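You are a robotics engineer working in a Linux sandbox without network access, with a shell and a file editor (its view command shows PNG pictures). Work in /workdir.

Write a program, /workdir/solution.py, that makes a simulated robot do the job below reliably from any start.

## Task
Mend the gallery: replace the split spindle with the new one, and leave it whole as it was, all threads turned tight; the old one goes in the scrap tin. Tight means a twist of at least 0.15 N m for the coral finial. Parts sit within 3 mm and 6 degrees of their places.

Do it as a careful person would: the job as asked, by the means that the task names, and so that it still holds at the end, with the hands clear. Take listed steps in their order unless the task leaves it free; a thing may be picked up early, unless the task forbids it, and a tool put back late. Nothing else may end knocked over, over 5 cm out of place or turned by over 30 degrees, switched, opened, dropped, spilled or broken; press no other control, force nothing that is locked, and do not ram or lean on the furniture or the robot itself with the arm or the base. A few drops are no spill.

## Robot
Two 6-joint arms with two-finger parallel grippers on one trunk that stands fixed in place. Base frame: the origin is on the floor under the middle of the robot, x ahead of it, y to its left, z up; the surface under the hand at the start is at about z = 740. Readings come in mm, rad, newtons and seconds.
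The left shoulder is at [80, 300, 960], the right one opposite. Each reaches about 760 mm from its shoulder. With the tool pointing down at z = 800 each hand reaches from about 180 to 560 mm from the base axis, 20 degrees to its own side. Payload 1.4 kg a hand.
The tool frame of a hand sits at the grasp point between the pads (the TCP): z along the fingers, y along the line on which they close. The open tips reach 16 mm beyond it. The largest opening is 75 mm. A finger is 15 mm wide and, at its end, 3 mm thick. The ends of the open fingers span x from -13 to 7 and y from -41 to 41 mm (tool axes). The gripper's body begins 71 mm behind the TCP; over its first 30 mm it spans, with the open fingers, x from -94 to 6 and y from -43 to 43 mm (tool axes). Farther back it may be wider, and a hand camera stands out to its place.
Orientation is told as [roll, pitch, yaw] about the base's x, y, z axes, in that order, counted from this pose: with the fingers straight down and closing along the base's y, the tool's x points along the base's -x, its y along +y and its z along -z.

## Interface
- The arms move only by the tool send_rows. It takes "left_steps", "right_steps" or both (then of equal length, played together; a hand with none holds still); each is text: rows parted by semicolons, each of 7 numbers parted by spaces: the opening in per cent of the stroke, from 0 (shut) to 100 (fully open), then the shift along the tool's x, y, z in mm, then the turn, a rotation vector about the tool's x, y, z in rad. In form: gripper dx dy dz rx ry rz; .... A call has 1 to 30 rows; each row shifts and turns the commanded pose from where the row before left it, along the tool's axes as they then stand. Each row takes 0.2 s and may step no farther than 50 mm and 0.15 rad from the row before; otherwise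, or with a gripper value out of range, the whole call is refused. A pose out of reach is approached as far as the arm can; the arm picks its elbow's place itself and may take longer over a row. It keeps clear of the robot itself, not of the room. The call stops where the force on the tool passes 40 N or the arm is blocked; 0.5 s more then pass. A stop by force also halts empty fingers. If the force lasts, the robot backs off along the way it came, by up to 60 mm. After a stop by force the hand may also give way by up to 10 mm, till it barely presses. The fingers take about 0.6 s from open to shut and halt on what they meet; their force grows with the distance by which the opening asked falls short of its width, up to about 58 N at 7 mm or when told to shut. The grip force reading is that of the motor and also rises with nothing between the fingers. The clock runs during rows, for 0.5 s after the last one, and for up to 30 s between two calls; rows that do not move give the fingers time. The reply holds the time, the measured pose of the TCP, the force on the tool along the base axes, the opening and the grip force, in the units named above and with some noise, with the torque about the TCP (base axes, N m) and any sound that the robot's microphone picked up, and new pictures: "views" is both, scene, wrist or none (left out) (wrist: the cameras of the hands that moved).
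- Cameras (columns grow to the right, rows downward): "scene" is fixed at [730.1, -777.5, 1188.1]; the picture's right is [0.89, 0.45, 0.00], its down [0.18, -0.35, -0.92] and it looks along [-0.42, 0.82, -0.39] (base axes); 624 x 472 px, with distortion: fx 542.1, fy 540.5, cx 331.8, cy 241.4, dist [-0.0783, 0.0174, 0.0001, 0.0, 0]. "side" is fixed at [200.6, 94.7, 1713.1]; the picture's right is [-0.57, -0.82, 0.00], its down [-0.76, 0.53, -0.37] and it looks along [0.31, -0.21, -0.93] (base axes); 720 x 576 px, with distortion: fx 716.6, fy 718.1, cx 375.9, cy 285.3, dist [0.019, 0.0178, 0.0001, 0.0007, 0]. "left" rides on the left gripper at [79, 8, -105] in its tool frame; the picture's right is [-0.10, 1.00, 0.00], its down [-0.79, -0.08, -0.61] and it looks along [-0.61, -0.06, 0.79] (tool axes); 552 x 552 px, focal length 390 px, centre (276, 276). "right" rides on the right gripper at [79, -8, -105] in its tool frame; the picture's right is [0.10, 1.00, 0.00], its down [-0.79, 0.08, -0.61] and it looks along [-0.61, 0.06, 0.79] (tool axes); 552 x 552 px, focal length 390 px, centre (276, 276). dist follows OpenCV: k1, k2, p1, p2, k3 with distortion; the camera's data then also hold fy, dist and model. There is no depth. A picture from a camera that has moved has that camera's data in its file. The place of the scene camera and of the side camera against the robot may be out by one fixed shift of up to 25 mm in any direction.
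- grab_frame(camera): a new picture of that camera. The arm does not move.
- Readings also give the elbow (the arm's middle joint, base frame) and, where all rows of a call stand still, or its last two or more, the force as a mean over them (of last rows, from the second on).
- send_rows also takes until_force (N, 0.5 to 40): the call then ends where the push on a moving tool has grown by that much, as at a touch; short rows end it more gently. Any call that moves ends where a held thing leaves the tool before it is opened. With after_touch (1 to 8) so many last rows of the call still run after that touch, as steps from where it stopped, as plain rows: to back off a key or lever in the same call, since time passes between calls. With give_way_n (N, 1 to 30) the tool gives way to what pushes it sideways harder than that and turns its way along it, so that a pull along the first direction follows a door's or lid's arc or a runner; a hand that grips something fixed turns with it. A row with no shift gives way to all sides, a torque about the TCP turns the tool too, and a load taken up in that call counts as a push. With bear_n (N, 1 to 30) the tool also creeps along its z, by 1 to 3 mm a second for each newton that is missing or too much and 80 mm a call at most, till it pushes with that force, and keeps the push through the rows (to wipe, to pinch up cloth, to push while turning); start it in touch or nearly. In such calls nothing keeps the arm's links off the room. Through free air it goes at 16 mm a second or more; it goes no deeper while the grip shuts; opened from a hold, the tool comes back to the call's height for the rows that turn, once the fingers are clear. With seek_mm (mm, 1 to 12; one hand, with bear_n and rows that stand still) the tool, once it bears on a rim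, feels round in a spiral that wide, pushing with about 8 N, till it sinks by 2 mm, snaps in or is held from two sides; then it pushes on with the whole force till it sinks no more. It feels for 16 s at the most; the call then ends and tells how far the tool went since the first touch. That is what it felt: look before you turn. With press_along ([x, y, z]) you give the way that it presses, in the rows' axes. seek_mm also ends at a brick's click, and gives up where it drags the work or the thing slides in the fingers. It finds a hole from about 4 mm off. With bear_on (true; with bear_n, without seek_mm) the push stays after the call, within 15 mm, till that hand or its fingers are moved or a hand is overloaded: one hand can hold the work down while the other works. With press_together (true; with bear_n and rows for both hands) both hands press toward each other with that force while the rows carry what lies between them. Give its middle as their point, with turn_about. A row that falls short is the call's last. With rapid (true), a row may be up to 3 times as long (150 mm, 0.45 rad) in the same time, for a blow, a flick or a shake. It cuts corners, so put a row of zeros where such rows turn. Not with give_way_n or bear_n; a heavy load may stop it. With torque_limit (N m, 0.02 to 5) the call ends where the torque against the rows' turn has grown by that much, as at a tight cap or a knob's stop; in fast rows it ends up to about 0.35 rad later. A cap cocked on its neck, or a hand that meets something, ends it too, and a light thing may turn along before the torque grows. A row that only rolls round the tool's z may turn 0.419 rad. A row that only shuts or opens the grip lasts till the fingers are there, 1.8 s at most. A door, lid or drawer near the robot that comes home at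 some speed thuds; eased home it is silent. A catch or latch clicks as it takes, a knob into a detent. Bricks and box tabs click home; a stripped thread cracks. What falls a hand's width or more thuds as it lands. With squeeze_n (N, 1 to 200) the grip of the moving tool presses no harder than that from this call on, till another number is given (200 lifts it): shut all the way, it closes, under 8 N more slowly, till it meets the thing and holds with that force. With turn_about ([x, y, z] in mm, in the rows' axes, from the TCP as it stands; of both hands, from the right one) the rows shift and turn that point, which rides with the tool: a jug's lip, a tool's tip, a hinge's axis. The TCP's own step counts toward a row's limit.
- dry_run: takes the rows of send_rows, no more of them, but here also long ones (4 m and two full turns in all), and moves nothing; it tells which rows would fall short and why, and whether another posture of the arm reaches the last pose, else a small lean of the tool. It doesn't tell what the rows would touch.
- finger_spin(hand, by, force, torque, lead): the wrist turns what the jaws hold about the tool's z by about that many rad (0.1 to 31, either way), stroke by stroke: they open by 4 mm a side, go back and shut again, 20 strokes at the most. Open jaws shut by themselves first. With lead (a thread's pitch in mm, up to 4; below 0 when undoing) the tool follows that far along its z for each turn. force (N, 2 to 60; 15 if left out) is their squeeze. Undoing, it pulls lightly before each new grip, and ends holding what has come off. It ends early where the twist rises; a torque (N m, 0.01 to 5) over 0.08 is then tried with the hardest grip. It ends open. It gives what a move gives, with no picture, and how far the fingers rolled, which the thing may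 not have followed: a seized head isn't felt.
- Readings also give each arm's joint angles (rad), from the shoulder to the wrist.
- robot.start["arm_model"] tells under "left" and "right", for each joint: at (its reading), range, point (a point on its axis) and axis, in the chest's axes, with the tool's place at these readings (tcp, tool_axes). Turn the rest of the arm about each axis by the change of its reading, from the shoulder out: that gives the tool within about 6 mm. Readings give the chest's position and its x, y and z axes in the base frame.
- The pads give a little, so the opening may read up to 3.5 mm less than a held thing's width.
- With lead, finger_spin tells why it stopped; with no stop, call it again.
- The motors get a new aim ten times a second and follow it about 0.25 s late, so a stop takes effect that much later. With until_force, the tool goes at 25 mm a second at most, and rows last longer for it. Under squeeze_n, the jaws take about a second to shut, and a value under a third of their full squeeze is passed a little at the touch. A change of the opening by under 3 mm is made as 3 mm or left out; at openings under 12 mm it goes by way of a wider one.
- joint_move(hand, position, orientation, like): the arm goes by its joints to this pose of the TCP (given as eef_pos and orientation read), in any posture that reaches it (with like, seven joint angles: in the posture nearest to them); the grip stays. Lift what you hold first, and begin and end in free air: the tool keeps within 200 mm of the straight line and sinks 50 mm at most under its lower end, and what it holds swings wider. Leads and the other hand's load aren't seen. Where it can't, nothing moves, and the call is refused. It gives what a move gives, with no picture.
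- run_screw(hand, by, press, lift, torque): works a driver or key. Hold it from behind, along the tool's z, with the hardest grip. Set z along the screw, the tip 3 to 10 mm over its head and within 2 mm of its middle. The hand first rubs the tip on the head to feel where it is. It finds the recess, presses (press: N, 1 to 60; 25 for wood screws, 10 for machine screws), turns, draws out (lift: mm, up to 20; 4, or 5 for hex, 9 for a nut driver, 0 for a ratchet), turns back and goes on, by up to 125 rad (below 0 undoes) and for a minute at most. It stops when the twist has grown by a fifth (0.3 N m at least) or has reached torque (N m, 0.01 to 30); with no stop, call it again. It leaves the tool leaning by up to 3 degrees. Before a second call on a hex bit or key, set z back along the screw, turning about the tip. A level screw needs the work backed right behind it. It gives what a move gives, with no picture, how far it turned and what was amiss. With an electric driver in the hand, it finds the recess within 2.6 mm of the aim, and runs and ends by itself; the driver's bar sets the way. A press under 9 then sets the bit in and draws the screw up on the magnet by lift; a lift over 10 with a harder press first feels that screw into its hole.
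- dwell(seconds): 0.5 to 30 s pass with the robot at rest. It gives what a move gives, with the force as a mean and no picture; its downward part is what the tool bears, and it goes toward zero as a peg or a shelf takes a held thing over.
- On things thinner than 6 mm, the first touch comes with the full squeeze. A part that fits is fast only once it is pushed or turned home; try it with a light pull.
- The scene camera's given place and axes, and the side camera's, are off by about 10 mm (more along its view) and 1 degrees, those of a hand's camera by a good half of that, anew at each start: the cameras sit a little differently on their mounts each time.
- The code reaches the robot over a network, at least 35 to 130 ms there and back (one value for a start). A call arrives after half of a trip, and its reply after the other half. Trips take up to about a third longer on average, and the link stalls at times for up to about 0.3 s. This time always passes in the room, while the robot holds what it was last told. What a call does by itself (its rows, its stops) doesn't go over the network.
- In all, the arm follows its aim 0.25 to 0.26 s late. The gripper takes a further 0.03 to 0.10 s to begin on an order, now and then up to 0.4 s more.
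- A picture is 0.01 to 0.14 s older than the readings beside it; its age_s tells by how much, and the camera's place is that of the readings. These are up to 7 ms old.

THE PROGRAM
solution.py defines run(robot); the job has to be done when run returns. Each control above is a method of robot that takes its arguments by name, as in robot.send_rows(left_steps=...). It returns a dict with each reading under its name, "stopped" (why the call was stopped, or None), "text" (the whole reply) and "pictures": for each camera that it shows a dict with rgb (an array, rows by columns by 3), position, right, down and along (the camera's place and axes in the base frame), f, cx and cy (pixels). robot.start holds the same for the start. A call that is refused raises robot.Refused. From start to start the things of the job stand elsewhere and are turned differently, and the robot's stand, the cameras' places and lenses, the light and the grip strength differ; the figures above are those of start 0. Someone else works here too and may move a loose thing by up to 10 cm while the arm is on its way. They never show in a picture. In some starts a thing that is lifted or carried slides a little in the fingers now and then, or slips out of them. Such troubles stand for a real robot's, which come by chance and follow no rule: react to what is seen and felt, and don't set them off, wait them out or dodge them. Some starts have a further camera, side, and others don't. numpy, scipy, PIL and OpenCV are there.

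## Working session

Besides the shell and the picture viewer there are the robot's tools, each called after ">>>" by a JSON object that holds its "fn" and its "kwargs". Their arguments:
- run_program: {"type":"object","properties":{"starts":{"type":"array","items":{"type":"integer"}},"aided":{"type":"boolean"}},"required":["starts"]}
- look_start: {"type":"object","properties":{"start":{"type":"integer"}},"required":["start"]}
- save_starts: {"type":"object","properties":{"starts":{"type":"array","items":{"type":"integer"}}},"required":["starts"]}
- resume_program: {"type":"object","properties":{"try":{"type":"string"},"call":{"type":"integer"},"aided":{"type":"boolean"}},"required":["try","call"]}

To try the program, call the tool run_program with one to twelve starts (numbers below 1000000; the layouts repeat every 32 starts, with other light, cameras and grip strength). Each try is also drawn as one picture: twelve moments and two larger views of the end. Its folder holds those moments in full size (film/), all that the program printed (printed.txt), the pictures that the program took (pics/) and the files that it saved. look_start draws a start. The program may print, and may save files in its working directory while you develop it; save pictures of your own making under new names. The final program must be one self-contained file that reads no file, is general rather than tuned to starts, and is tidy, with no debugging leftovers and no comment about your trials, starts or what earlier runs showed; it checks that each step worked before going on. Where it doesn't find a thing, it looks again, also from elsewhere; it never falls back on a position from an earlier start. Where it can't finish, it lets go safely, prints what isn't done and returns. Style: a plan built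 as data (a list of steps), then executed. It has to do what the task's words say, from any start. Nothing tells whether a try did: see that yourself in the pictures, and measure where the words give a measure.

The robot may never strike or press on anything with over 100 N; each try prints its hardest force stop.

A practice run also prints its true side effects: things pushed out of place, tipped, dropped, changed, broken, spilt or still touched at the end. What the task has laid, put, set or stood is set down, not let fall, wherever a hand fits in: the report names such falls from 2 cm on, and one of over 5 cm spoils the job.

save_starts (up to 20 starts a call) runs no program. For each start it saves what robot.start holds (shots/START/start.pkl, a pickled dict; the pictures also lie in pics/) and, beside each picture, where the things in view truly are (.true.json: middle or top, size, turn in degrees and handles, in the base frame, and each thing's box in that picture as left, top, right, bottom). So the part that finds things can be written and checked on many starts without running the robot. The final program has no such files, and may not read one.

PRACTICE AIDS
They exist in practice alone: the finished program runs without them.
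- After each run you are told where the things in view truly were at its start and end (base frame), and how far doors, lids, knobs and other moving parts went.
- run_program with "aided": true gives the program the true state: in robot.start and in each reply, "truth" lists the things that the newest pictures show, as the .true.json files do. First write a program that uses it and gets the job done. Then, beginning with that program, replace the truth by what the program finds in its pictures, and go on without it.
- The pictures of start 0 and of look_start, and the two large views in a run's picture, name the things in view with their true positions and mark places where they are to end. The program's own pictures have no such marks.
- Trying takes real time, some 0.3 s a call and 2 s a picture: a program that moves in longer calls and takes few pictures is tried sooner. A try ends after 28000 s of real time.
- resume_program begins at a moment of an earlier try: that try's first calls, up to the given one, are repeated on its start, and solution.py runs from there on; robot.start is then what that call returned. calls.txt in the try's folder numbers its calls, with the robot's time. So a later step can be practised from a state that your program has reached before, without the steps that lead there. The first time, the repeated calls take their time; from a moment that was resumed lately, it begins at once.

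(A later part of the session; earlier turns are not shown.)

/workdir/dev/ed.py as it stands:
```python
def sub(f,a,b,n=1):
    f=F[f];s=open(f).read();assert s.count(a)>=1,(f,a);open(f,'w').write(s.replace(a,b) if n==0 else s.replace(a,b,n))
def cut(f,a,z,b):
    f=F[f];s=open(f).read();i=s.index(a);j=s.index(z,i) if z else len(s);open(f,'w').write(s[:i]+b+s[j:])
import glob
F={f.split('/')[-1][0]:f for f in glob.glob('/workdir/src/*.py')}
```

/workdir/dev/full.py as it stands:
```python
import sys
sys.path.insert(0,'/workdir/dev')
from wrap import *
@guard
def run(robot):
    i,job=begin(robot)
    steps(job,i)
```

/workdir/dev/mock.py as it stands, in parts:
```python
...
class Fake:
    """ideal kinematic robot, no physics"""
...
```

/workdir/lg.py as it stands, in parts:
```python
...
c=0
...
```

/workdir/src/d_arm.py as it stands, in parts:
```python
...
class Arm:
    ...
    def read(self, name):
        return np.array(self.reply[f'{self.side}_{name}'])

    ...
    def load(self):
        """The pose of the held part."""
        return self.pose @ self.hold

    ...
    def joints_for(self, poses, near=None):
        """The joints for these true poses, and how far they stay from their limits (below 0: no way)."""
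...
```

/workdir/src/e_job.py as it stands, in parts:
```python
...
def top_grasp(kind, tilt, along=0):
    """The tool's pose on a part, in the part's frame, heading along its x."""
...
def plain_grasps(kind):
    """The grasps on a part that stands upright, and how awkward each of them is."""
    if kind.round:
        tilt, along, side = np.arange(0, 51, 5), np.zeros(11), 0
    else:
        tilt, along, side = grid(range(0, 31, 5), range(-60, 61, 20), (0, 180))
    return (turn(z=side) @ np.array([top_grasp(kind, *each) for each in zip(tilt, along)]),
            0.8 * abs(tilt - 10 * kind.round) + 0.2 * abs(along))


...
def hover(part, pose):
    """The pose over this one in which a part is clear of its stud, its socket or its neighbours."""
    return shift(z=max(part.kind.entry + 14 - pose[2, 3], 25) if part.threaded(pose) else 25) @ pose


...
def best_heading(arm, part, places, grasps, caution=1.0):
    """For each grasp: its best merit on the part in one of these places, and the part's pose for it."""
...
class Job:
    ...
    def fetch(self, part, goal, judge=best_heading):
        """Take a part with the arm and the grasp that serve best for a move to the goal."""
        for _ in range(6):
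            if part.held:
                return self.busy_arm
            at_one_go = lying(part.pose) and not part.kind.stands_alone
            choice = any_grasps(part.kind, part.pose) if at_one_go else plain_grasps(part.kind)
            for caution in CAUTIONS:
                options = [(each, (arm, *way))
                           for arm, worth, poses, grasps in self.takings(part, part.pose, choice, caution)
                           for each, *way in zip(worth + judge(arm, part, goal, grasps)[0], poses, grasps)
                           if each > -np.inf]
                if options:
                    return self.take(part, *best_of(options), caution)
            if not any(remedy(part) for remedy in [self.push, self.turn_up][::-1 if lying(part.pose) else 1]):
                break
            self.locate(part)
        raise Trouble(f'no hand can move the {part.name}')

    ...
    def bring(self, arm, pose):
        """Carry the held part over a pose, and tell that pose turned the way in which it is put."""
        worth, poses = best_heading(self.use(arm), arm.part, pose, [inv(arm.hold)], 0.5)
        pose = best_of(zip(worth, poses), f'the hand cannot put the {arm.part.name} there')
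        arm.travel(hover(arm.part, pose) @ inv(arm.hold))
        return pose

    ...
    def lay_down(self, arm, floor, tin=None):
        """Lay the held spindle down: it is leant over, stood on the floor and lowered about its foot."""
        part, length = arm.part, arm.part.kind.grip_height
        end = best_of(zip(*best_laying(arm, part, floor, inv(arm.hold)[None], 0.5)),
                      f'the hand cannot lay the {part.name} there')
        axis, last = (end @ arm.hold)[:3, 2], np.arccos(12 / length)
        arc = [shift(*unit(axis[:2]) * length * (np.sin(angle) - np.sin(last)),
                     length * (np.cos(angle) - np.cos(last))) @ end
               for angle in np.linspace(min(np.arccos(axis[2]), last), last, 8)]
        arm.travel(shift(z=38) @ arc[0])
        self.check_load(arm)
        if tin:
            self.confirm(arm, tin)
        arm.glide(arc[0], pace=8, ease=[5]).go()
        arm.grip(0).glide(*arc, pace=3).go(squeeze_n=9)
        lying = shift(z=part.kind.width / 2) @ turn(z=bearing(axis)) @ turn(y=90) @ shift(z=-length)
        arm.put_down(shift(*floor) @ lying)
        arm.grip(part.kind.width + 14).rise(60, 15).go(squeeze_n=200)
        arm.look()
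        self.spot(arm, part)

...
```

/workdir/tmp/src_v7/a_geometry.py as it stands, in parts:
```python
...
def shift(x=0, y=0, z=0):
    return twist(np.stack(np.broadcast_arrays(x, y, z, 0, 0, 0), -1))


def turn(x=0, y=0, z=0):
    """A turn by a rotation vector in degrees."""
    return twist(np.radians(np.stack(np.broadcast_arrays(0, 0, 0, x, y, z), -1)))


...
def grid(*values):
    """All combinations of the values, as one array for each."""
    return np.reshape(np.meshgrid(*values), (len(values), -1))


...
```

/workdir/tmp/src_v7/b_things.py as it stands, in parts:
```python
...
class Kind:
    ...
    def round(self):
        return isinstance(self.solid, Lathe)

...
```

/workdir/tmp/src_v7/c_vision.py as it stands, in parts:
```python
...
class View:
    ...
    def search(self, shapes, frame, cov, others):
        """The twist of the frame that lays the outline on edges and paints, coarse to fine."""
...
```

```bash
cd /workdir/dev; cat > /tmp/t.py <<'EOF'
import sys
sys.argv=['x','[]','0','0']
exec(open('t27.py').read())
s=0;rng=np.random.default_rng(4);notes=[];out=[];x,y,h=LAY[s];m.Job.guess_gallery=lambda self,e,v:m.shift(x,y,752)@m.turn(z=h)
r=Fake(pickle.load(open(f'/workdir/shots/{s}/start.pkl','rb')));j=m.Job(r)
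try:
    for a,*dd in m.PLAN: getattr(j,a)(*dd)
except m.Trouble as e: print(e)
print(*out)
a=j.arms[0];p=j.parts['rail'];print(np.degrees(a.errors[m.ZEROS]))
for side in (0,180):
    for t in range(-20,46,10):
        G=np.array([m.turn(z=side)@m.top_grasp(m.RAIL,t,al) for al in range(-80,81,20)])
        print(side,t,a.joints_for(p.home@G)[1].round(2),a.joints_for(m.hover(p,p.home)@G)[1].round(2),m.best_heading(a,p,p.pose,G)[0].round())
EOF
OMP_NUM_THREADS=1 python3 -c "exec(open('/tmp/t.py').read())"
```

```text
remedy rail
Tr 30 18..168 rightf:r 168/30/0.2 >75/30/0.4@240,-73 | rightc:r 90/20/0.4 >75/19/0.4@265,-143 | Tl 45 -6..108 leftfi:l 109/45/0.1 >30/45/0.4@-242,-72 | leftco:l 45/40/0.4 >-0/40/0.4@-197,-152 | cap:r -180/30/0.2 >-180/30/0.4@1,-152 | rail:r -180/25/0.2 >-180/25/0.5@1,-152 | splits:l 60/49/0.4 >-180/-20/0.3@-258,20 | newspi:r 75/30/0.6 >90/29/0.5@-45,0 |
[-0.    0.08  0.49 -5.51 -0.52  0.46]
0 -20 [0.19 0.23 0.27 0.28 0.29 0.29 0.29 0.29 0.27] [0.11 0.14 0.15 0.15 0.14 0.13 0.11 0.09 0.07] [-inf  -3.   0.   4.   8.  12.  15.  15.  15.]
0 -10 [0.12 0.16 0.19 0.22 0.24 0.25 0.25 0.25 0.24] [-0.07 -0.02  0.01  0.02  0.04  0.04  0.04  0.04  0.03] [-inf -inf  -1.   2.   6.  10.  14.  17.  17.]
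0 0 [-0.05  0.03  0.08  0.12  0.14  0.17  0.18  0.19  0.2 ] [-1.   -1.   -1.   -1.   -1.   -0.07 -0.05 -0.03 -0.02] [-inf -inf -inf  -3.   1.   5.   8.  12.  16.]
0 10 [-1.   -1.   -1.   -0.05  0.01  0.05  0.08  0.11  0.14] [-1.  -1.  -1.  -1.  -1.  -1.  -1.  -1.  -0.1] [-inf -inf -inf -inf -inf  -1.   2.   6.  10.]
0 20 [-1.   -1.   -1.   -1.   -1.   -1.   -0.05  0.01  0.05] [-1. -1. -1. -1. -1. -1. -1. -1. -1.] [-inf -inf -inf -inf -inf -inf -inf  -1.   3.]
0 30 [-1.   -1.   -1.   -1.   -1.   -1.   -1.   -1.   -0.07] [-1. -1. -1. -1. -1. -1. -1. -1. -1.] [-inf -inf -inf -inf -inf -inf -inf -inf -inf]
0 40 [-1. -1. -1. -1. -1. -1. -1. -1. -1.] [-1. -1. -1. -1. -1. -1. -1. -1. -1.] [-inf -inf -inf -inf -inf -inf -inf -inf -inf]
180 -20 [-0.06 -1.   -1.   -1.   -1.   -1.   -1.   -1.   -1.  ] [-1. -1. -1. -1. -1. -1. -1. -1. -1.] [16. 16. 17. 17. 17. 14. 11.  7.  4.]
180 -10 [ 0.06  0.   -0.07 -1.   -1.   -1.   -1.   -1.   -1.  ] [-1. -1. -1. -1. -1. -1. -1. -1. -1.] [18. 19. 19. 19. 19. 19. 19. 19. 17.]
180 0 [ 0.14  0.11  0.07  0.01 -0.09 -1.   -1.   -1.   -1.  ] [-1. -1. -1. -1. -1. -1. -1. -1. -1.] [18. 18. 18. 19. 19. 19. 19. 19. 19.]
180 10 [ 0.19  0.18  0.16  0.12  0.07  0.01 -0.09 -1.   -1.  ] [-0.04 -0.06 -0.09 -1.   -1.   -1.   -1.   -1.   -1.  ] [18. 18. 18. 18. 19. 19. 19. 19. 19.]
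180 20 [ 0.23  0.23  0.22  0.19  0.17  0.13  0.09  0.03 -0.05] [ 0.01  0.02  0.02  0.01 -0.01 -0.06 -1.   -1.   -1.  ] [18. 18. 18. 18. 18. 19. 19. 19. 19.]
180 30 [0.25 0.26 0.26 0.25 0.24 0.22 0.2  0.17 0.13] [ 0.04  0.06  0.08  0.1   0.1   0.08  0.05  0.   -0.07] [17. 18. 18. 18. 18. 18. 19. 19. 19.]
180 40 [0.25 0.28 0.29 0.29 0.29 0.29 0.27 0.26 0.24] [0.04 0.09 0.13 0.17 0.18 0.17 0.16 0.14 0.11] [17. 17. 11. 11. 11. 12. 12. 12. 12.]
```

```bash
cd /workdir/dev; cat > /tmp/e1.py <<'EOF'
from ed import *
sub('e','grid(range(0, 31, 5), range(-60, 61, 20), (0, 180))','grid(range(-20, 41, 5), range(-60, 61, 20), (0, 180))')
sub('e','0.8 * abs(tilt - 10 * kind.round) + 0.2 * abs(along))','0.8 * abs(tilt - 10 * kind.round) + 10 * (tilt < 0) + 0.2 * abs(along))')
sub('e','judge(arm, part, goal, grasps)[0]','judge(arm, part, goal, grasps, caution)[0]')
sub('e','[inv(arm.hold)], 0.5)','[inv(arm.hold)], 0.4)')
sub('e','inv(arm.hold)[None], 0.5)','inv(arm.hold)[None], 0.4)')
EOF
PYTHONPATH=. python3 /tmp/e1.py; python3 - <<'EOF'
import json,glob
for t in json.load(open(glob.glob('/workdir/shots/4/pics/*scene.true.json')[0]))['things']:
    if 'strip' in t['name']: print(t)
EOF
cd ..; grep -n "===== 1[345]" runs/025_start336/log.txt; awk '/===== 13/,/===== 14/' runs/025_start336/log.txt | grep -E "dab|TROUBLE" | cut -c1-150 | head -40
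```

```text
{'name': 'oak capping strip', 'centre': [437.0, 140.0, 870.0], 'size': [320.0, 28.0, 9.0], 'yaw': -45.0, 'tilt': 0, 'foot_top_z': [866.0, 875.0], 'box': [372, 282, 495, 360]}
772:[256 713s 1630r] ===== 13 put_on ['rail']
1026:[346 850s 1950r] ===== 14 put_on ['cap']
1170:[382 921s 2087r] ===== 15 put_on ['left collar']
[271 747s 1702r]   dab [0 0] 2.5 [ -0.44  -0.76 133.8 ] 134.49615771597163
[277 753s 1721r]   dab [0 0] 2.5 [ -0.29  -1.28 139.73] 140.566131507566
[281 758s 1735r]   dab [1.2 0. ] 2.5 [  1.78  -0.08 139.06] 139.19675830283134
[285 764s 1748r]   dab [-1.  1.] 2.5 [ -0.59   0.02 139.38] 139.5865065773838
[289 770s 1763r]   dab [ 0.1 -1.6] 2.5 [  0.12  -1.42 139.58] 140.0031734933091
[293 776s 1777r]   dab [1.1 1.5] 2.5 [  1.12   1.83 135.39] 135.6346980750045
[299 782s 1797r]   dab [-2.1 -0.4] 2.5 [ -2.32  -0.87 139.23] 139.42988125070318
[303 788s 1811r]   dab [ 2.  -1.2] 2.5 [  1.65  -1.61 139.1 ] 140.2439268803235
[307 794s 1825r]   dab [-0.7  2.4] 2.5 [ -0.97   2.43 139.58] 140.16279649385518
[311 800s 1840r]   dab [-1.3 -2.4] 2.5 [ -1.07  -2.34 139.3 ] 140.13301767350205
[315 805s 1854r]   dab [2.8 1. ] 2.5 [  3.34  -0.12 139.22] 139.74813568029128
[319 811s 1868r]   dab [-3.   1.2] 2.5 [ -3.44   1.7  139.5 ] 140.36854918969607
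[320 813s 1873r] TROUBLE the rail will not go in ['attempt', 'put_on', 'enter']
[332 836s 1911r]   dab [0 0] 2.5 [  0.27  -2.35 139.01] 139.68387179501275
[336 841s 1923r]   dab [0 0] 2.5 [  0.17  -0.39 128.92] 129.132165614308
[339 843s 1929r]   dab [0 0] 7 [ -0.25  -1.02 126.42] 126.5682250918725
```

```bash
cd /workdir; python3 - <<'EOF'
import glob,re
for d in sorted(glob.glob('runs/02[15]_*')):
    step=None;c={}
    for l in open(d+'/log.txt'):
        if '=====' in l: step=re.sub(r"[\[\]']","",' '.join(l.split('===== ')[1].split(' real')[0].split()[1:4]))[:22]
        if ' dab ' in l and re.search(r'\] 2\.[57] ',l): c[step]=c.get(step,0)+1
    print(d[5:],int(d[-3:])%32,' '.join(f'{k.split(" ",1)[1][:8].replace(" ","")}:{v}' for k,v in c.items()))
EOF
```

```text
021_start256 0 newspin:2 rail:1 cap:1 leftcol:1 leftfin:1 rightco:5 rightfi:2
021_start257 1 
021_start258 2 newspin:2 rail:1 cap:1 leftcol:1 leftfin:1 rightco:2 rightfi:1
021_start259 3 
021_start260 4 newspin:2 rail:1 cap:6 leftcol:1 leftfin:1 rightco:4 rightfi:2
021_start262 6 newspin:2 rail:1 cap:1 leftcol:1 leftfin:2 rightco:4 rightfi:1
021_start263 7 newspin:2 rail:1 cap:1 leftcol:1 leftfin:2 rightco:2 rightfi:1
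021_start264 8 newspin:2 rail:1 cap:1 leftcol:2 leftfin:2 rightco:2 rightfi:2
021_start265 9 
021_start269 13 newspin:1 rail:2 cap:1 leftcol:1 leftfin:2
021_start275 19 newspin:2 rail:4 cap:1 leftcol:1 leftfin:1 rightco:3 rightfi:2
021_start279 23 newspin:2 rail:1 cap:2 leftcol:1 leftfin:1 rightco:2 rightfi:2
025_start325 5 
025_start329 9 newspin:2 rail:1 cap:1 leftcol:1 leftfin:1 rightco:1 rightfi:1
025_start331 11 
025_start332 12 newspin:2 rail:1 cap:1 leftcol:1 leftfin:1 rightco:2 rightfi:2
025_start334 14 newspin:1 rail:2 cap:3 leftcol:1 leftfin:1 rightco:2 rightfi:3
025_start335 15 newspin:1 rail:1 cap:1 leftcol:1 leftfin:2 rightco:2 rightfi:1
025_start336 16 newspin:1 rail:14 cap:2
025_start337 17 newspin:2 rail:1 cap:1 leftcol:1 leftfin:2 rightco:6 rightfi:6
025_start338 18 
025_start340 20 newspin:1 rail:1 cap:1 leftcol:1 leftfin:6 rightco:2 rightfi:1
025_start347 27 newspin:2 rail:3 cap:1 leftcol:1 leftfin:1 rightco:2 rightfi:1
025_start351 31 newspin:2 rail:1 cap:3 leftcol:1 leftfin:6 rightco:1 rightfi:2
```

```bash
cd /workdir; cp dev/full.py solution.py
```

```text
(no output)
```

>>> {"fn": "run_program", "kwargs": {"starts": [356,374,377,378,380], "aided": true}}

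```text
start 356: the program ran to its end; ended at 1166 s after 539 calls; force stops 0; side effects: none; picture: runs/027_start356/film.png
truly, at the start (base frame, mm): spindle middle [373.0, 204.0, 822.0], turned -45.0 degrees; spindle middle [610.0, -62.0, 796.0], turned -45.0 degrees; spindle middle [437.0, 140.0, 822.0], turned -45.0 degrees; spindle middle [469.0, 108.0, 822.0], turned -45.0 degrees; spindle middle [501.0, 76.0, 822.0], turned -45.0 degrees; gallery rail middle [437.0, 140.0, 859.0], turned -45.0 degrees; oak capping strip middle [437.0, 140.0, 870.0], turned -45.0 degrees; brass collar middle [338.0, 239.0, 878.0], turned -45.0 degrees; brass collar middle [536.0, 41.0, 878.0], turned -45.0 degrees; coral finial middle [338.0, 239.0, 899.0], turned -45.0 degrees; coral finial middle [536.0, 41.0, 899.0], turned -45.0 degrees; split spindle middle [405.0, 172.0, 822.0], turned -45.0 degrees; scrap tray top [239.0, 366.0, 756.0], turned -45.0 degrees; gallery leaflet middle [582.0, 327.0, 873.0], turned -44.0 degrees; scrap tin middle [239.0, 366.0, 764.0], turned -45.0 degrees; dresser gallery middle [412.0, 115.0, 822.0], turned -45.0 degrees
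truly, at the end (base frame, mm): spindle middle [373.0, 203.0, 822.0], turned -45.0 degrees; spindle middle [405.0, 172.0, 822.0], turned -30.0 degrees; spindle middle [437.0, 140.0, 822.0], turned -45.0 degrees; spindle middle [468.0, 108.0, 822.0], turned -45.0 degrees; spindle middle [500.0, 76.0, 822.0], turned -45.0 degrees; gallery rail middle [436.0, 140.0, 859.0], turned -45.0 degrees; oak capping strip middle [436.0, 140.0, 870.0], turned -46.0 degrees; brass collar middle [338.0, 238.0, 878.0], turned -46.0 degrees; brass collar middle [535.0, 39.0, 878.0], turned -17.0 degrees; coral finial middle [338.0, 239.0, 899.0], turned -82.0 degrees; coral finial middle [535.0, 40.0, 899.0], turned -138.0 degrees; split spindle middle [237.0, 360.0, 763.0], turned -106.0 degrees; scrap tray top [239.0, 366.0, 756.0], turned -45.0 degrees; scrap tin middle [239.0, 366.0, 764.0], turned -45.0 degrees; paint-spattered t-shirt middle [362.0, 593.0, 780.0], its own corners (two of the hem, then the upper outer ends) [[272.0, 516.0, 742.0], [356.0, 615.0, 741.0], [364.0, 446.0, 741.0], [261.0, 590.0, 741.0]], the middle of its top edge [474.0, 669.0, 746.0], 13% lying open; gallery leaflet middle [582.0, 327.0, 873.0], turned -44.0 degrees

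start 374: the program ran to its end; ended at 1579 s after 715 calls; force stops 0; side effects: none; picture: runs/027_start374/film.png
truly, at the start (base frame, mm): spindle middle [508.0, -70.0, 822.0], turned -90.0 degrees; spindle middle [488.0, -425.0, 796.0], turned -90.0 degrees; spindle middle [508.0, -160.0, 822.0], turned -90.0 degrees; spindle middle [508.0, -205.0, 822.0], turned -90.0 degrees; spindle middle [508.0, -250.0, 822.0], turned -90.0 degrees; gallery rail middle [508.0, -160.0, 859.0], turned -90.0 degrees; oak capping strip middle [508.0, -160.0, 870.0], turned -90.0 degrees; brass collar middle [508.0, -20.0, 878.0], turned -90.0 degrees; brass collar middle [508.0, -300.0, 878.0], turned -90.0 degrees; coral finial middle [508.0, -20.0, 899.0], turned -90.0 degrees; coral finial middle [508.0, -300.0, 899.0], turned -90.0 degrees; split spindle middle [508.0, -115.0, 822.0], turned -90.0 degrees; scrap tray top [528.0, 140.0, 756.0], turned -90.0 degrees; repair work board middle [443.0, -160.0, 753.0], turned -90.0 degrees; dresser gallery middle [473.0, -160.0, 822.0], turned -90.0 degrees; scrap tin middle [528.0, 140.0, 764.0], turned -90.0 degrees
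truly, at the end (base frame, mm): spindle middle [507.0, -68.0, 822.0], turned -89.0 degrees; spindle middle [508.0, -113.0, 822.0], turned -59.0 degrees; spindle middle [509.0, -158.0, 822.0], turned -89.0 degrees; spindle middle [509.0, -203.0, 822.0], turned -89.0 degrees; spindle middle [510.0, -248.0, 822.0], turned -89.0 degrees; gallery rail middle [508.0, -159.0, 859.0], turned -89.0 degrees; oak capping strip middle [509.0, -159.0, 870.0], turned -89.0 degrees; brass collar middle [507.0, -18.0, 878.0], turned 173.0 degrees; brass collar middle [512.0, -298.0, 878.0], turned -86.0 degrees; coral finial middle [507.0, -18.0, 899.0], turned -112.0 degrees; coral finial middle [511.0, -298.0, 899.0], turned -173.0 degrees; split spindle middle [528.0, 135.0, 764.0], turned 1.0 degrees; scrap tray top [528.0, 140.0, 756.0], turned -90.0 degrees; repair work board middle [443.0, -160.0, 753.0], turned -90.0 degrees; dresser gallery middle [474.0, -158.0, 822.0], turned -89.0 degrees
unscrew left finial: stopped in row 4 (right hand): the held thing left the tool; the commanded pose is now the measured one
take off left collar: stopped in row 9 (left hand): the held thing left the tool; the commanded pose is now the measured one
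screw on right finial: the right finial is not where it should be

start 377: the program ran to its end; ended at 1040 s after 495 calls; force stops 0; side effects: none; picture: runs/027_start377/film.png
truly, at the start (base frame, mm): spindle middle [458.0, -70.0, 822.0], turned -90.0 degrees; spindle middle [438.0, -425.0, 796.0], turned -90.0 degrees; spindle middle [458.0, -160.0, 822.0], turned -90.0 degrees; spindle middle [458.0, -205.0, 822.0], turned -90.0 degrees; spindle middle [458.0, -250.0, 822.0], turned -90.0 degrees; gallery rail middle [458.0, -160.0, 859.0], turned -90.0 degrees; oak capping strip middle [458.0, -160.0, 870.0], turned -90.0 degrees; brass collar middle [458.0, -20.0, 878.0], turned -90.0 degrees; brass collar middle [458.0, -300.0, 878.0], turned -90.0 degrees; coral finial middle [458.0, -20.0, 899.0], turned -90.0 degrees; coral finial middle [458.0, -300.0, 899.0], turned -90.0 degrees; split spindle middle [458.0, -115.0, 822.0], turned -90.0 degrees; scrap tray top [478.0, 140.0, 756.0], turned -90.0 degrees; dresser gallery middle [423.0, -160.0, 822.0], turned -90.0 degrees; repair work board middle [393.0, -160.0, 753.0], turned -90.0 degrees; scrap tin middle [478.0, 140.0, 764.0], turned -90.0 degrees
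truly, at the end (base frame, mm): spindle middle [457.0, -69.0, 822.0], turned -90.0 degrees; spindle middle [457.0, -114.0, 822.0], turned -45.0 degrees; spindle middle [458.0, -159.0, 822.0], turned -90.0 degrees; spindle middle [458.0, -204.0, 822.0], turned -90.0 degrees; spindle middle [458.0, -249.0, 822.0], turned -90.0 degrees; gallery rail middle [458.0, -160.0, 859.0], turned -89.0 degrees; oak capping strip middle [457.0, -160.0, 870.0], turned -90.0 degrees; brass collar middle [457.0, -19.0, 878.0], turned -78.0 degrees; brass collar middle [459.0, -299.0, 878.0], turned -89.0 degrees; coral finial middle [457.0, -19.0, 899.0], turned -177.0 degrees; coral finial middle [458.0, -299.0, 899.0], turned -178.0 degrees; split spindle middle [484.0, 147.0, 764.0], turned -43.0 degrees; scrap tray top [478.0, 140.0, 756.0], turned -90.0 degrees; repair work board middle [393.0, -160.0, 753.0], turned -90.0 degrees; dresser gallery middle [423.0, -159.0, 822.0], turned -90.0 degrees; scrap tin middle [478.0, 140.0, 764.0], turned -90.0 degrees

start 378: the program ran to its end; ended at 1114 s after 488 calls; force stops 0; side effects: none; picture: runs/027_start378/film.png
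truly, at the start (base frame, mm): spindle middle [458.0, -20.0, 822.0], turned -90.0 degrees; spindle middle [438.0, -375.0, 796.0], turned -90.0 degrees; spindle middle [458.0, -110.0, 822.0], turned -90.0 degrees; spindle middle [458.0, -155.0, 822.0], turned -90.0 degrees; spindle middle [458.0, -200.0, 822.0], turned -90.0 degrees; gallery rail middle [458.0, -110.0, 859.0], turned -90.0 degrees; oak capping strip middle [458.0, -110.0, 870.0], turned -90.0 degrees; brass collar middle [458.0, 30.0, 878.0], turned -90.0 degrees; brass collar middle [458.0, -250.0, 878.0], turned -90.0 degrees; coral finial middle [458.0, 30.0, 899.0], turned -90.0 degrees; coral finial middle [458.0, -250.0, 899.0], turned -90.0 degrees; split spindle middle [458.0, -65.0, 822.0], turned -90.0 degrees; scrap tray top [478.0, 190.0, 756.0], turned -90.0 degrees; scrap tin middle [478.0, 190.0, 764.0], turned -90.0 degrees; repair work board middle [393.0, -110.0, 753.0], turned -90.0 degrees; dresser gallery middle [423.0, -110.0, 822.0], turned -90.0 degrees
truly, at the end (base frame, mm): spindle middle [460.0, -20.0, 822.0], turned -91.0 degrees; spindle middle [459.0, -65.0, 822.0], turned -45.0 degrees; spindle middle [459.0, -110.0, 822.0], turned -90.0 degrees; spindle middle [459.0, -155.0, 822.0], turned -90.0 degrees; spindle middle [459.0, -200.0, 822.0], turned -90.0 degrees; gallery rail middle [459.0, -111.0, 859.0], turned -90.0 degrees; oak capping strip middle [459.0, -111.0, 870.0], turned -90.0 degrees; brass collar middle [461.0, 30.0, 878.0], turned -92.0 degrees; brass collar middle [458.0, -250.0, 878.0], turned -77.0 degrees; coral finial middle [460.0, 30.0, 899.0], turned -46.0 degrees; coral finial middle [459.0, -250.0, 899.0], turned -171.0 degrees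; split spindle middle [478.0, 178.0, 764.0], turned -16.0 degrees; scrap tray top [478.0, 190.0, 756.0], turned -90.0 degrees; scrap tin middle [478.0, 190.0, 764.0], turned -90.0 degrees; repair work board middle [393.0, -110.0, 753.0], turned -90.0 degrees; dresser gallery middle [425.0, -110.0, 822.0], turned -90.0 degrees

start 380: the program ran to its end; ended at 1045 s after 469 calls; force stops 0; side effects: none; picture: runs/027_start380/film.png
truly, at the start (base frame, mm): spindle middle [458.0, -20.0, 822.0], turned -90.0 degrees; spindle middle [438.0, -375.0, 796.0], turned -90.0 degrees; spindle middle [458.0, -110.0, 822.0], turned -90.0 degrees; spindle middle [458.0, -155.0, 822.0], turned -90.0 degrees; spindle middle [458.0, -200.0, 822.0], turned -90.0 degrees; gallery rail middle [458.0, -110.0, 859.0], turned -90.0 degrees; oak capping strip middle [458.0, -110.0, 870.0], turned -90.0 degrees; brass collar middle [458.0, 30.0, 878.0], turned -90.0 degrees; brass collar middle [458.0, -250.0, 878.0], turned -90.0 degrees; coral finial middle [458.0, 30.0, 899.0], turned -90.0 degrees; coral finial middle [458.0, -250.0, 899.0], turned -90.0 degrees; split spindle middle [458.0, -65.0, 822.0], turned -90.0 degrees; scrap tray top [478.0, 190.0, 756.0], turned -90.0 degrees; scrap tin middle [478.0, 190.0, 764.0], turned -90.0 degrees; repair work board middle [393.0, -110.0, 753.0], turned -90.0 degrees; dresser gallery middle [423.0, -110.0, 822.0], turned -90.0 degrees
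truly, at the end (base frame, mm): spindle middle [460.0, -20.0, 822.0], turned -91.0 degrees; spindle middle [459.0, -66.0, 822.0], turned -45.0 degrees; spindle middle [459.0, -110.0, 822.0], turned -90.0 degrees; spindle middle [459.0, -155.0, 822.0], turned -90.0 degrees; spindle middle [458.0, -200.0, 822.0], turned -90.0 degrees; gallery rail middle [460.0, -111.0, 859.0], turned -90.0 degrees; oak capping strip middle [459.0, -111.0, 870.0], turned -90.0 degrees; brass collar middle [460.0, 30.0, 878.0], turned -88.0 degrees; brass collar middle [459.0, -251.0, 878.0], turned -91.0 degrees; coral finial middle [460.0, 30.0, 899.0], turned -144.0 degrees; coral finial middle [458.0, -250.0, 899.0], turned -123.0 degrees; split spindle middle [479.0, 184.0, 764.0], turned 0.0 degrees; scrap tray top [478.0, 190.0, 756.0], turned -90.0 degrees; scrap tin middle [478.0, 190.0, 764.0], turned -90.0 degrees; repair work board middle [393.0, -110.0, 753.0], turned -90.0 degrees; dresser gallery middle [424.0, -110.0, 822.0], turned -90.0 degrees
```

```bash
cd /workdir; cat > dabs.py <<'EOF'
import glob,re,sys
for d in sorted(glob.glob(f'runs/{sys.argv[1]}_*')):
    step=None;c={}
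    for l in open(d+'/log.txt'):
        if '=====' in l: step=re.sub(r"[\[\]']","",' '.join(l.split('===== ')[1].split(' real')[0].split()[1:4]))[:22]
        if ' dab ' in l and re.search(r'\] 2\.[57] ',l): c[step]=c.get(step,0)+1
    print(d[5:],int(d[-3:])%32,' '.join(f'{k.split(" ",1)[1][:8].replace(" ","")}:{v}' for k,v in c.items()))
EOF
python3 dabs.py 027; cat ev.sh; cat lg.py; awk '/===== 14/,/===== 15/' runs/027_start377/log.txt | grep -E "dab|TROUBLE|load|witness|TRUE" | cut -c1-130 | tr -s ' ' | head -70
```

```text
027_start356 4 newspin:2 rail:4 cap:6 leftcol:1 leftfin:1 rightco:2 rightfi:2
027_start374 22 newspin:2 rail:4 cap:4 leftcol:1 leftfin:2 rightco:1 rightfi:4
027_start377 25 newspin:1 rail:3 cap:3 leftcol:1 leftfin:2 rightco:2 rightfi:2
027_start378 26 newspin:3 rail:1 cap:1 leftcol:1 leftfin:1 rightco:2 rightfi:2
027_start380 28 newspin:1 rail:1 cap:1 leftcol:1 leftfin:1 rightco:1 rightfi:2
#!/bin/bash
# ev.sh RUN_start from to: events
grep -E "=====|TROUBLE|DROP|  drag|  push|turn up|spot|GIVE" runs/${1/_/_start}/log.txt | sed -E "s/ [0-9]+s [0-9]+r\]//; s/\[ *-?[0-9. e-]+\] [0-9.]+$//; s/'attempt', //; s/([0-9])\.[0-9]*/\1/g; s/ +/ /g; s/\['.*'([a-z_]+)', '([a-z_]+)'\]$/\1.\2/; s/stopped in row//; s/; the commanded.*one//" | cut -c2-130 | awk "/===== $2/,/===== $3/" | grep -v "induced drop" | uniq -f1 | head -${4:-30}
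import sys,re,glob
# lg.py RUN from to [v]: compact log
d=glob.glob(f'/workdir/runs/*{sys.argv[1]}')[-1] if not sys.argv[1][:3].isdigit() or '_' not in sys.argv[1] else '/workdir/runs/'+sys.argv[1].replace('_','_start')
a=int(sys.argv[2]) if len(sys.argv)>2 else 0;b=int(sys.argv[3]) if len(sys.argv)>3 else 9999
v=len(sys.argv)>4
c=0
for l in open(d+'/log.txt'):
    m=re.match(r'\[(\d+) (\d+)s \d+r\](.*)',l)
    if m: c=int(m.group(1));l=f'{c} {m.group(3).strip()}'+(f' t{m.group(2)}' if '=====' in l else '')
    if not a<=c<=b: continue
    if ' fit v' in l and not v:
        if float(re.search(r'share ([\d.]+)',l).group(1))>0.7: continue
    if 'TRUE spindle' in l and not v: continue
    l=re.sub(r'-?\d+\.\d+',lambda x:x.group(0) if abs(float(x.group(0)))<1 and len(x.group(0))<6 else f'{float(x.group(0)):.1f}',l)
    l=re.sub(r' +',' ',l).replace('[ ','[').replace(' ]',']').replace("{'rapid': True}",'R').rstrip()
    print(l[:220])
[272 587s 903r] TRUE oak capping strip [ 4. -152. 36.] tilt 0 yaw 1.0
[272 587s 903r] load cap [ 3.44 -152.55 31.46 -0.03 0.31 0.93] lean 0.3
[275 596s 922r] TRUE oak capping strip [ -1. 0. 155.] tilt 0 yaw 1.0
[277 596s 927r] witness [ 0.03 0.26 150.76 -0.01 0.48 0.44]
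[277 596s 927r] load cap [ 0.03 0.4 150.76 -0.01 0.48 0.49] lean 0.5
[278 601s 935r] dab [0 0] 2.5 [ -1. -0.12 133.1 ] 135.2506827303262
[279 601s 936r] TRUE oak capping strip [ -1. -1. 138.] tilt 3 yaw 1.0
[280 601s 938r] witness [ -0.65 -0.39 133.19 -0.2 2.76 0.6 ]
[280 601s 938r] load cap [ -0.65 -0.39 133.19 -0.2 2.76 0.6 ] lean 2.8
[282 603s 946r] TRUE oak capping strip [ -1. 0. 149.] tilt 1 yaw 1.0
[283 603s 947r] witness [ -0.57 0.02 144.97 -0.13 0.56 0.58]
[283 603s 947r] load cap [ -0.57 -0.03 144.97 -0.13 0.56 0.55] lean 0.6
[284 607s 956r] dab [0 0] 2.5 [ 0.09 -0.63 137.23] 138.76504722456625
[285 607s 957r] TRUE oak capping strip [ -2. -1. 142.] tilt 1 yaw 1.0
[286 607s 960r] witness [ -0.85 -1. 137.27 0.07 1.03 0.7 ]
[286 607s 960r] load cap [ -0.85 -1. 137.27 0.07 1.03 0.72] lean 1.0
[288 609s 968r] TRUE oak capping strip [ 0. -1. 150.] tilt 1 yaw 1.0
[289 609s 969r] witness [ 0.44 -0.74 145.61 -0.13 0.67 0.59]
[289 609s 969r] load cap [ 0.44 -0.8 145.61 -0.13 0.67 0.54] lean 0.7
[290 613s 975r] dab [1.2 0. ] 2.5 [ 1.21 0.42 130.54] 131.76798094471764
[291 613s 977r] TRUE oak capping strip [ 0. 0. 136.] tilt 0 yaw 1.0
[292 613s 979r] witness [ 0.99 0.22 130.85 -0.15 0.37 0.37]
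[292 613s 979r] load cap [ 0.99 0.19 130.85 -0.15 0.37 0.34] lean 0.4
[293 615s 983r] dab [1.2 0. ] 7 [ 0.93 0.37 126.56] 127.46756928595084
[294 615s 984r] TRUE oak capping strip [ 0. 0. 131.] tilt 0 yaw 1.0
[295 615s 987r] witness [ 1. 0.26 126.02 -0.18 0.36 0.4 ]
[295 615s 987r] load cap [ 1. 0.24 126.02 -0.18 0.36 0.36] lean 0.4
[297 617s 996r] TRUE oak capping strip [ 0. 0. 118.] tilt 0 yaw 0.0
[298 617s 998r] witness [ 0.97 -0.06 114.08 0.04 0.13 0.47]
[298 617s 998r] load cap [ 0.97 -0.08 114.08 0.04 0.13 0.46] lean 0.1
```

```bash
cd /workdir; for s in 356 374; do echo == $s; awk '/===== 13/,/===== 15/' runs/027_start$s/log.txt | grep -E "dab|TROUBLE|load|enter" | sed -E 's/ [0-9]+s [0-9]+r\]//; s/enter<put_on//; s/ op .*//' | cut -c1-150 | tr -s ' ' | head -64; done
```

```text
== 356
[244 load rail [ -5.64 -153.58 41.79 -0.07 0.16 -0.52] lean 0.2
[249 load rail [ 0.6 -1.97 152.77 -0.37 -0.37 -0.43] lean 0.5
[250 l 13 pad [ -1.13 -0.55 147.72] err [ 0.71 -0.55 1.67] F [-0.1 0.3 2.3] [-0.13 -0.18 0.05]
[250 dab [0 0] 2.5 [ 0.84 -0.58 134.7 ] 135.64954010368263
[252 load rail [ 0.91 -0.61 135.22 0.02 -1.84 -0.69] lean 1.8
[253 l 6 pad [ -2.98 -1.22 158.34] err [-1.34 -1.17 -2.62] F [-1.7 1. -1.6] [-0.02 0. -0.01]
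[255 load rail [ -1.87 -0.62 145.81 -0.04 -0.06 -0.18] lean 0.1
[256 l 13 pad [ -1.13 -1.04 147.77] err [ 0.27 -1.17 2.2 ] F [-0.6 0.7 1.8] [-0.1 -0.12 0.03]
[256 dab [0 0] 2.5 [ 0.02 -1.03 135.21] 135.35552501582805
[258 load rail [ 0.81 -1.22 134.49 -0.07 -2.19 -0.75] lean 2.2
[259 l 6 pad [ -2.19 -1.88 158.89] err [-0.75 -1.82 -2.3 ] F [-0.7 0. 0.3] [ 0. -0.01 -0.01]
[261 load rail [ -1.13 -1.3 145.54 -0.13 -0.17 -0.02] lean 0.2
[262 l 13 pad [ -0.93 -1.03 149.86] err [-0.72 -1.51 3.64] F [-1.1 0.1 1.4] [-0.1 -0.09 -0.07]
[262 dab [1.2 0. ] 2.5 [ 0.08 -1.1 136.66] 137.50892232557445
[264 load rail [ 0.87 -1.88 136.78 -0.48 -1.24 -0.45] lean 1.3
[265 l 6 pad [ -2.62 -1.08 157.27] err [-1.16 -1.03 -3.85] F [ 0.1 0.1 -0.1] [ 0.01 0. -0.01]
[267 load rail [ -1.55 -1.27 143.59 -0.39 0.29 -0.24] lean 0.5
[268 l 13 pad [ -2.58 0.42 142.88] err [-0.08 -1.61 -3.39] F [ 1.7 -0.5 0.8] [ 0.07 0.06 -0.01]
[268 dab [-1. 1.] 2.5 [ -1.48 0.29 129.62] 130.09438009163102
[270 load rail [ -1.25 0.16 129.66 -0.49 0.04 -0.4 ] lean 0.5
[271 l 3 pad [ -2.58 0.64 140.54] err [ 0.15 -1.39 -1.06] F [ 0.1 -0.6 0.6] [0.05 0.06 0.07]
[271 dab [-1. 1.] 7 [ -1.29 0.51 127.44] 127.62402242699797
[273 load rail [ -1.17 0.21 127.53 -0.53 0.01 -0.39] lean 0.5
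[276 load rail [ -1.07 -0.73 100.13 -0.04 -0.03 -0.1 ] lean 0.0
[290 load cap [ -3.53 -153.83 31.74 -0.36 0.12 -1.28] lean 0.4
[295 load cap [ -1.25 -1.14 153.31 -0.52 -0.52 0.12] lean 0.7
[296 l 13 pad [ 1.66 -0.91 140.77] err [ 0.77 -0.94 1.79] F [0.3 0.3 1.3] [-0.12 -0.12 -0.04]
[296 dab [0 0] 2.5 [ 0.83 -0.98 134.79] 135.42918580924774
[298 load cap [ 0.93 -0.99 134.79 -0.18 -2.07 -0.58] lean 2.1
[299 l 6 pad [ -0.07 -2.07 152.75] err [-0.82 -2.08 -1.49] F [ 0.4 -0.2 -1.2] [ 0. 0. -0.03]
[301 load cap [ -0.69 -1.07 146.27 0. -0.29 -0.12] lean 0.3
[302 l 13 pad [ 1.43 -0.7 141.3 ] err [ 0.72 -0.98 1.91] F [0.4 0.2 0.7] [-0.11 -0.11 -0.02]
[302 dab [0 0] 2.5 [ 0.52 -0.75 134.92] 135.782158104268
[304 load cap [ 1.05 -1.77 134.6 -0.49 -2.03 -0.78] lean 2.1
[305 l 6 pad [ 0.7 -1.89 152.67] err [ 0.11 -1.87 -1.87] F [-0.4 0.7 -0.2] [ 0.02 0. -0.01]
[307 load cap [ -0.14 -1.1 146.44 -0.15 -0.5 -0.11] lean 0.5
[308 l 13 pad [ 1.74 -0.15 142.22] err [-0.02 -0.99 2.85] F [-0.2 0. 1.3] [-0.15 -0.12 0. ]
[308 dab [1.2 0. ] 2.5 [ 0.66 -0.16 135.85] 136.70662048743722
[310 load cap [ 1.05 -1.02 135.88 -0.15 -1.59 -0.65] lean 1.6
[311 l 6 pad [ 0.65 -1.61 152.67] err [-0.01 -1.6 -1.77] F [-0.5 0.2 -0.9] [-0.04 0.03 0.02]
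[313 load cap [ 0.23 -1.17 146.01 -0.28 -0.44 -0.31] lean 0.5
[314 l 13 pad [ -0.07 1.16 146.26] err [ 0.56 -0.94 6.74] F [ 0.8 -0.9 5.4] [-0.01 -0.01 -0.01]
[314 dab [-1. 1.] 2.5 [ -0.92 1.14 139.74] 141.05899708450434
[315 l 6 pad [ 0.86 -1.57 154.4 ] err [-0.09 -1.58 -0.12] F [-0.5 0. -0.4] [ 0.03 -0.03 -0.01]
[317 load cap [ -0.51 -0.68 147.7 0.09 0.1 -0.32] lean 0.1
[318 l 13 pad [ 1.52 -1.49 142.36] err [ 0.73 -0.93 2.87] F [-0.1 -0.5 1.5] [-0.08 -0.11 -0.04]
[318 dab [ 0.1 -1.6] 2.5 [ 0.44 -1.48 135.87] 137.6103408935781
[320 load cap [ 1.08 -2.9 136.1 -0.2 -1.44 -0.96] lean 1.5
[321 l 6 pad [ 0.36 -1.34 152.95] err [-0.11 -1.33 -1.47] F [ 1.1 -0.5 -0.7] [-0.01 0.03 -0.01]
[323 load cap [ 0.32 -1.44 146.04 -0.25 -0.22 -0.51] lean 0.3
[324 l 13 pad [ 0.96 1.08 134.9 ] err [-0.06 -1.84 -4.55] F [-0.3 -0.4 -0.5] [ 0.04 0.01 -0.01]
[324 dab [1.1 1.5] 2.5 [ 0.23 1.01 128.45] 128.71254128286122
[326 load cap [ -0.37 0.95 128.54 -0.41 -0.05 0.04] lean 0.4
[327 l 3 pad [ 0.65 1.51 132.17] err [-0.58 -1.39 -2.75] F [-0.9 -0.6 -0.7] [-0.01 -0.01 0.07]
[327 dab [1.1 1.5] 7 [ -0.3 1.46 125.75] 125.86350298760377
[329 load cap [ -0.31 1.16 125.91 -0.45 -0.06 0.08] lean 0.5
[332 load cap [ -1.23 -0.06 114.46 -0.04 -0.08 -0.19] lean 0.1
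== 374
[345 load rail [ 5.11 -152.65 40.35 -0.4 0.04 -0.13] lean 0.4
[350 load rail [ 4.04 -0.85 147.64 -0.91 -0.25 -0.31] lean 0.9
[351 r 13 pad [ 3.68 -0.26 152.27] err [ 2.72 -0.31 6.32] F [1.6 0. 6.8] [-0.38 -0.01 -0.03]
[351 dab [0 0] 2.5 [ 2.68 -0.45 139.32] 139.6133691291779
[352 r 6 pad [ 3.85 -0.57 157.79] err [ 2.9 -0.58 -3.16] F [-0.6 0.4 -0.7] [ 0.01 -0.04 -0.03]
[354 load rail [ 2.91 -0.98 144.7 -0.77 -0.1 -0.23] lean 0.8
[355 r 13 pad [ 3.19 0.26 152.28] err [2.95 0.05 6.36] F [-1.5 -0.2 2.9] [-0.28 0.01 -0.01]
[355 dab [0 0] 2.5 [ 2.3 0.25 139.37] 139.77494828833574
[356 r 6 pad [ 3.78 -0.38 154.86] err [ 2.94 -0.32 -6.06] F [-1.2 0.7 -0.9] [ 0.02 0.02 -0.01]
[358 load rail [ 2.86 -0.64 142.33 -1.04 -0.15 -0.21] lean 1.1
[359 r 13 pad [ 3.4 -0.35 152.28] err [ 2.46 -0.48 6.59] F [0.6 0.8 4.9] [-0.37 0. -0.01]
[359 dab [1.2 0. ] 2.5 [ 2.39 -0.36 139.59] 140.1619692167036
[360 r 6 pad [ 3.48 -0.27 157.84] err [ 2.54 -0.23 -2.86] F [-3.7 0.1 -2.1] [-0.01 -0.05 -0.01]
[362 load rail [ 2.86 -0.28 145.56 -0.73 -0.1 -0.33] lean 0.7
[363 r 13 pad [ 1.96 0.77 141.11] err [ 3.77 -0.33 -4.43] F [0.1 0.1 0.4] [0.01 0.03 0.04]
[363 dab [-1. 1.] 2.5 [ 1.21 0.52 128.57] 128.87539143946495
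[365 load rail [ 0.66 0.15 128.3 -0.93 -0.13 -0.43] lean 0.9
[366 r 3 pad [ 1.59 0.6 136.59] err [ 3.18 -0.5 -4.65] F [-0.5 0.8 0. ] [-0.03 0. -0.04]
[366 dab [-1. 1.] 7 [ 0.55 0.37 123.85] 124.03816461039447
[368 load rail [ 0.69 0.31 123.68 -0.8 0.02 -0.32] lean 0.8
[371 load rail [ 0.64 -0.32 100.21 -0.45 -0.12 -0.22] lean 0.5
[385 load cap [ 5.6 -155.52 30.58 -0.66 -0.03 -0.3 ] lean 0.7
[390 load cap [ 3.45 1.67 147.56 -0.39 -0.15 -0.09] lean 0.4
[391 r 13 pad [ 4.88 -0.83 147.08] err [ 2.78 -0.72 5.22] F [0.6 1.3 3.9] [-0.13 -0.06 -0.02]
[391 dab [0 0] 2.5 [ 2.74 -0.73 138.24] 138.64525589617205
[392 r 6 pad [ 5.59 -0.8 153.75] err [ 3.48 -0.63 -3.09] F [-1.3 0.4 -0.5] [-0.03 0.01 0.01]
[394 load cap [ 2.91 -1.43 145.59 -0.7 0.05 -0.18] lean 0.7
[395 r 13 pad [ 3.99 -0.27 145.55] err [ 2.56 -0.34 5.9 ] F [1.1 0.8 3.8] [-0.11 0.01 0.01]
[395 dab [0 0] 2.5 [ 1.94 -0.12 138.91] 139.16638275198406
[396 r 6 pad [ 5.4 -1.1 149.57] err [ 3.35 -0.91 -5.07] F [-0.8 0.7 -0.8] [ 0. 0. -0.02]
[398 load cap [ 3.48 -1.06 143.01 -0.44 -0.07 -0.17] lean 0.4
[399 r 13 pad [ 4.41 -0.35 145.1 ] err [ 2.59 -0.45 5.96] F [0.7 0.4 3.9] [-0.11 0.01 -0.01]
[399 dab [1.2 0. ] 2.5 [ 2.58 -0.2 138.97] 139.30315247948403
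[400 r 6 pad [ 5.2 -0.75 150.37] err [ 3.39 -0.58 -3.76] F [-1.5 0.2 -0.4] [-0.03 0.02 -0.03]
[402 load cap [ 3.25 -0.78 144.13 -0.38 -0.04 -0.33] lean 0.4
[403 r 13 pad [ 1.82 0.18 139.83] err [ 2.74 -0.87 0.76] F [0. 0.2 0. ] [-0.01 0.03 -0.04]
[403 dab [-1. 1.] 2.5 [ 0.02 0.3 133.8 ] 134.74075587742007
[405 load cap [ 0.39 0.38 134.24 -0.51 0.32 -0.34] lean 0.6
[406 r 3 pad [ 1.52 -0.16 135.27] err [ 2.69 -1.22 0.95] F [ 1.3 -0.1 0.4] [0.03 0.04 0.01]
[406 dab [-1. 1.] 7 [ -0.02 -0.02 129.48] 130.24021114109766
[408 load cap [ 0.36 0.02 129.47 -0.37 0.32 -0.34] lean 0.5
[411 load cap [ 1.04 0.71 114.52 0.07 0.05 -0.21] lean 0.1
```

```bash
cd /workdir; python3 - <<'EOF'
import glob,re,numpy as np
P={}
for d in sorted(glob.glob('runs/02[157]_*')):
    seq=[];step='';last=None
    for l in open(d+'/log.txt'):
        if '=====' in l or 'TROUBLE' in l:
            k=next((k for k in('spindle','rail','cap','collar','finial') if k in step),'')
            for i in range(1,len(seq)): P.setdefault((k,min(i,2)),[]).append((np.mean(seq[:i],0),seq[i]))
            seq=[]
            if '=====' in l: step=l
        if 'enter<' in l: last=np.array(re.search(r'err \[([^\]]*)\]',l).group(1).split(),float)[:2]
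        if ' dab ' in l and re.search(r'\] 2\.[57] ',l): seq.append(last)
for k,v in sorted(P.items()):
    a,b=np.array(v).transpose(1,0,2).reshape(2,-1);g=a@b/(a@a);print(k,len(v),'gain %.2f rms %.2f resid %.2f'%(g,np.sqrt((b*b).mean()),(b-g*a).std()))
EOF
./ev.sh 027_374 18 19; grep -n "TROUBLE" runs/027_start374/log.txt | cut -c1-220
```

```text
543 ===== 18 screw_on ['right finial'] real 2296
545 TROUBLE the right finial is not where it should be take.confirm
555 spot right finial [ 249 -100 16 ] 1e-06 
714 ===== 19 clear_away [] real 2826
440:[160 415s 722r] TROUBLE stopped in row 4 (right hand): the held thing left the tool; the commanded pose is now the measured one ['attempt', 'unscrew', 'set_down', 'sd', 'go']
561:[197 496s 814r] TROUBLE stopped in row 9 (left hand): the held thing left the tool; the commanded pose is now the measured one ['attempt', 'take_off', 'set_down', 'bring', 'travel', 'sd', 'go']
1533:[545 1214s 2301r] TROUBLE the right finial is not where it should be ['attempt', 'screw_on', 'fetch', 'take', 'confirm']Traceback (most recent call last):
  File "<stdin>", line 8, in <module>
    return _methods._mean(a, axis=axis, dtype=dtype,
           ~~~~~~~~~~~~~~^^^^^^^^^^^^^^^^^^^^^^^^^^^
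                          out=out, **kwargs)
                          ^^^^^^^^^^^^^^^^^^
    ret = ret / rcount
          ~~~~^~~~~~~~
TypeError: unsupported operand type(s) for /: 'NoneType' and 'int'
```

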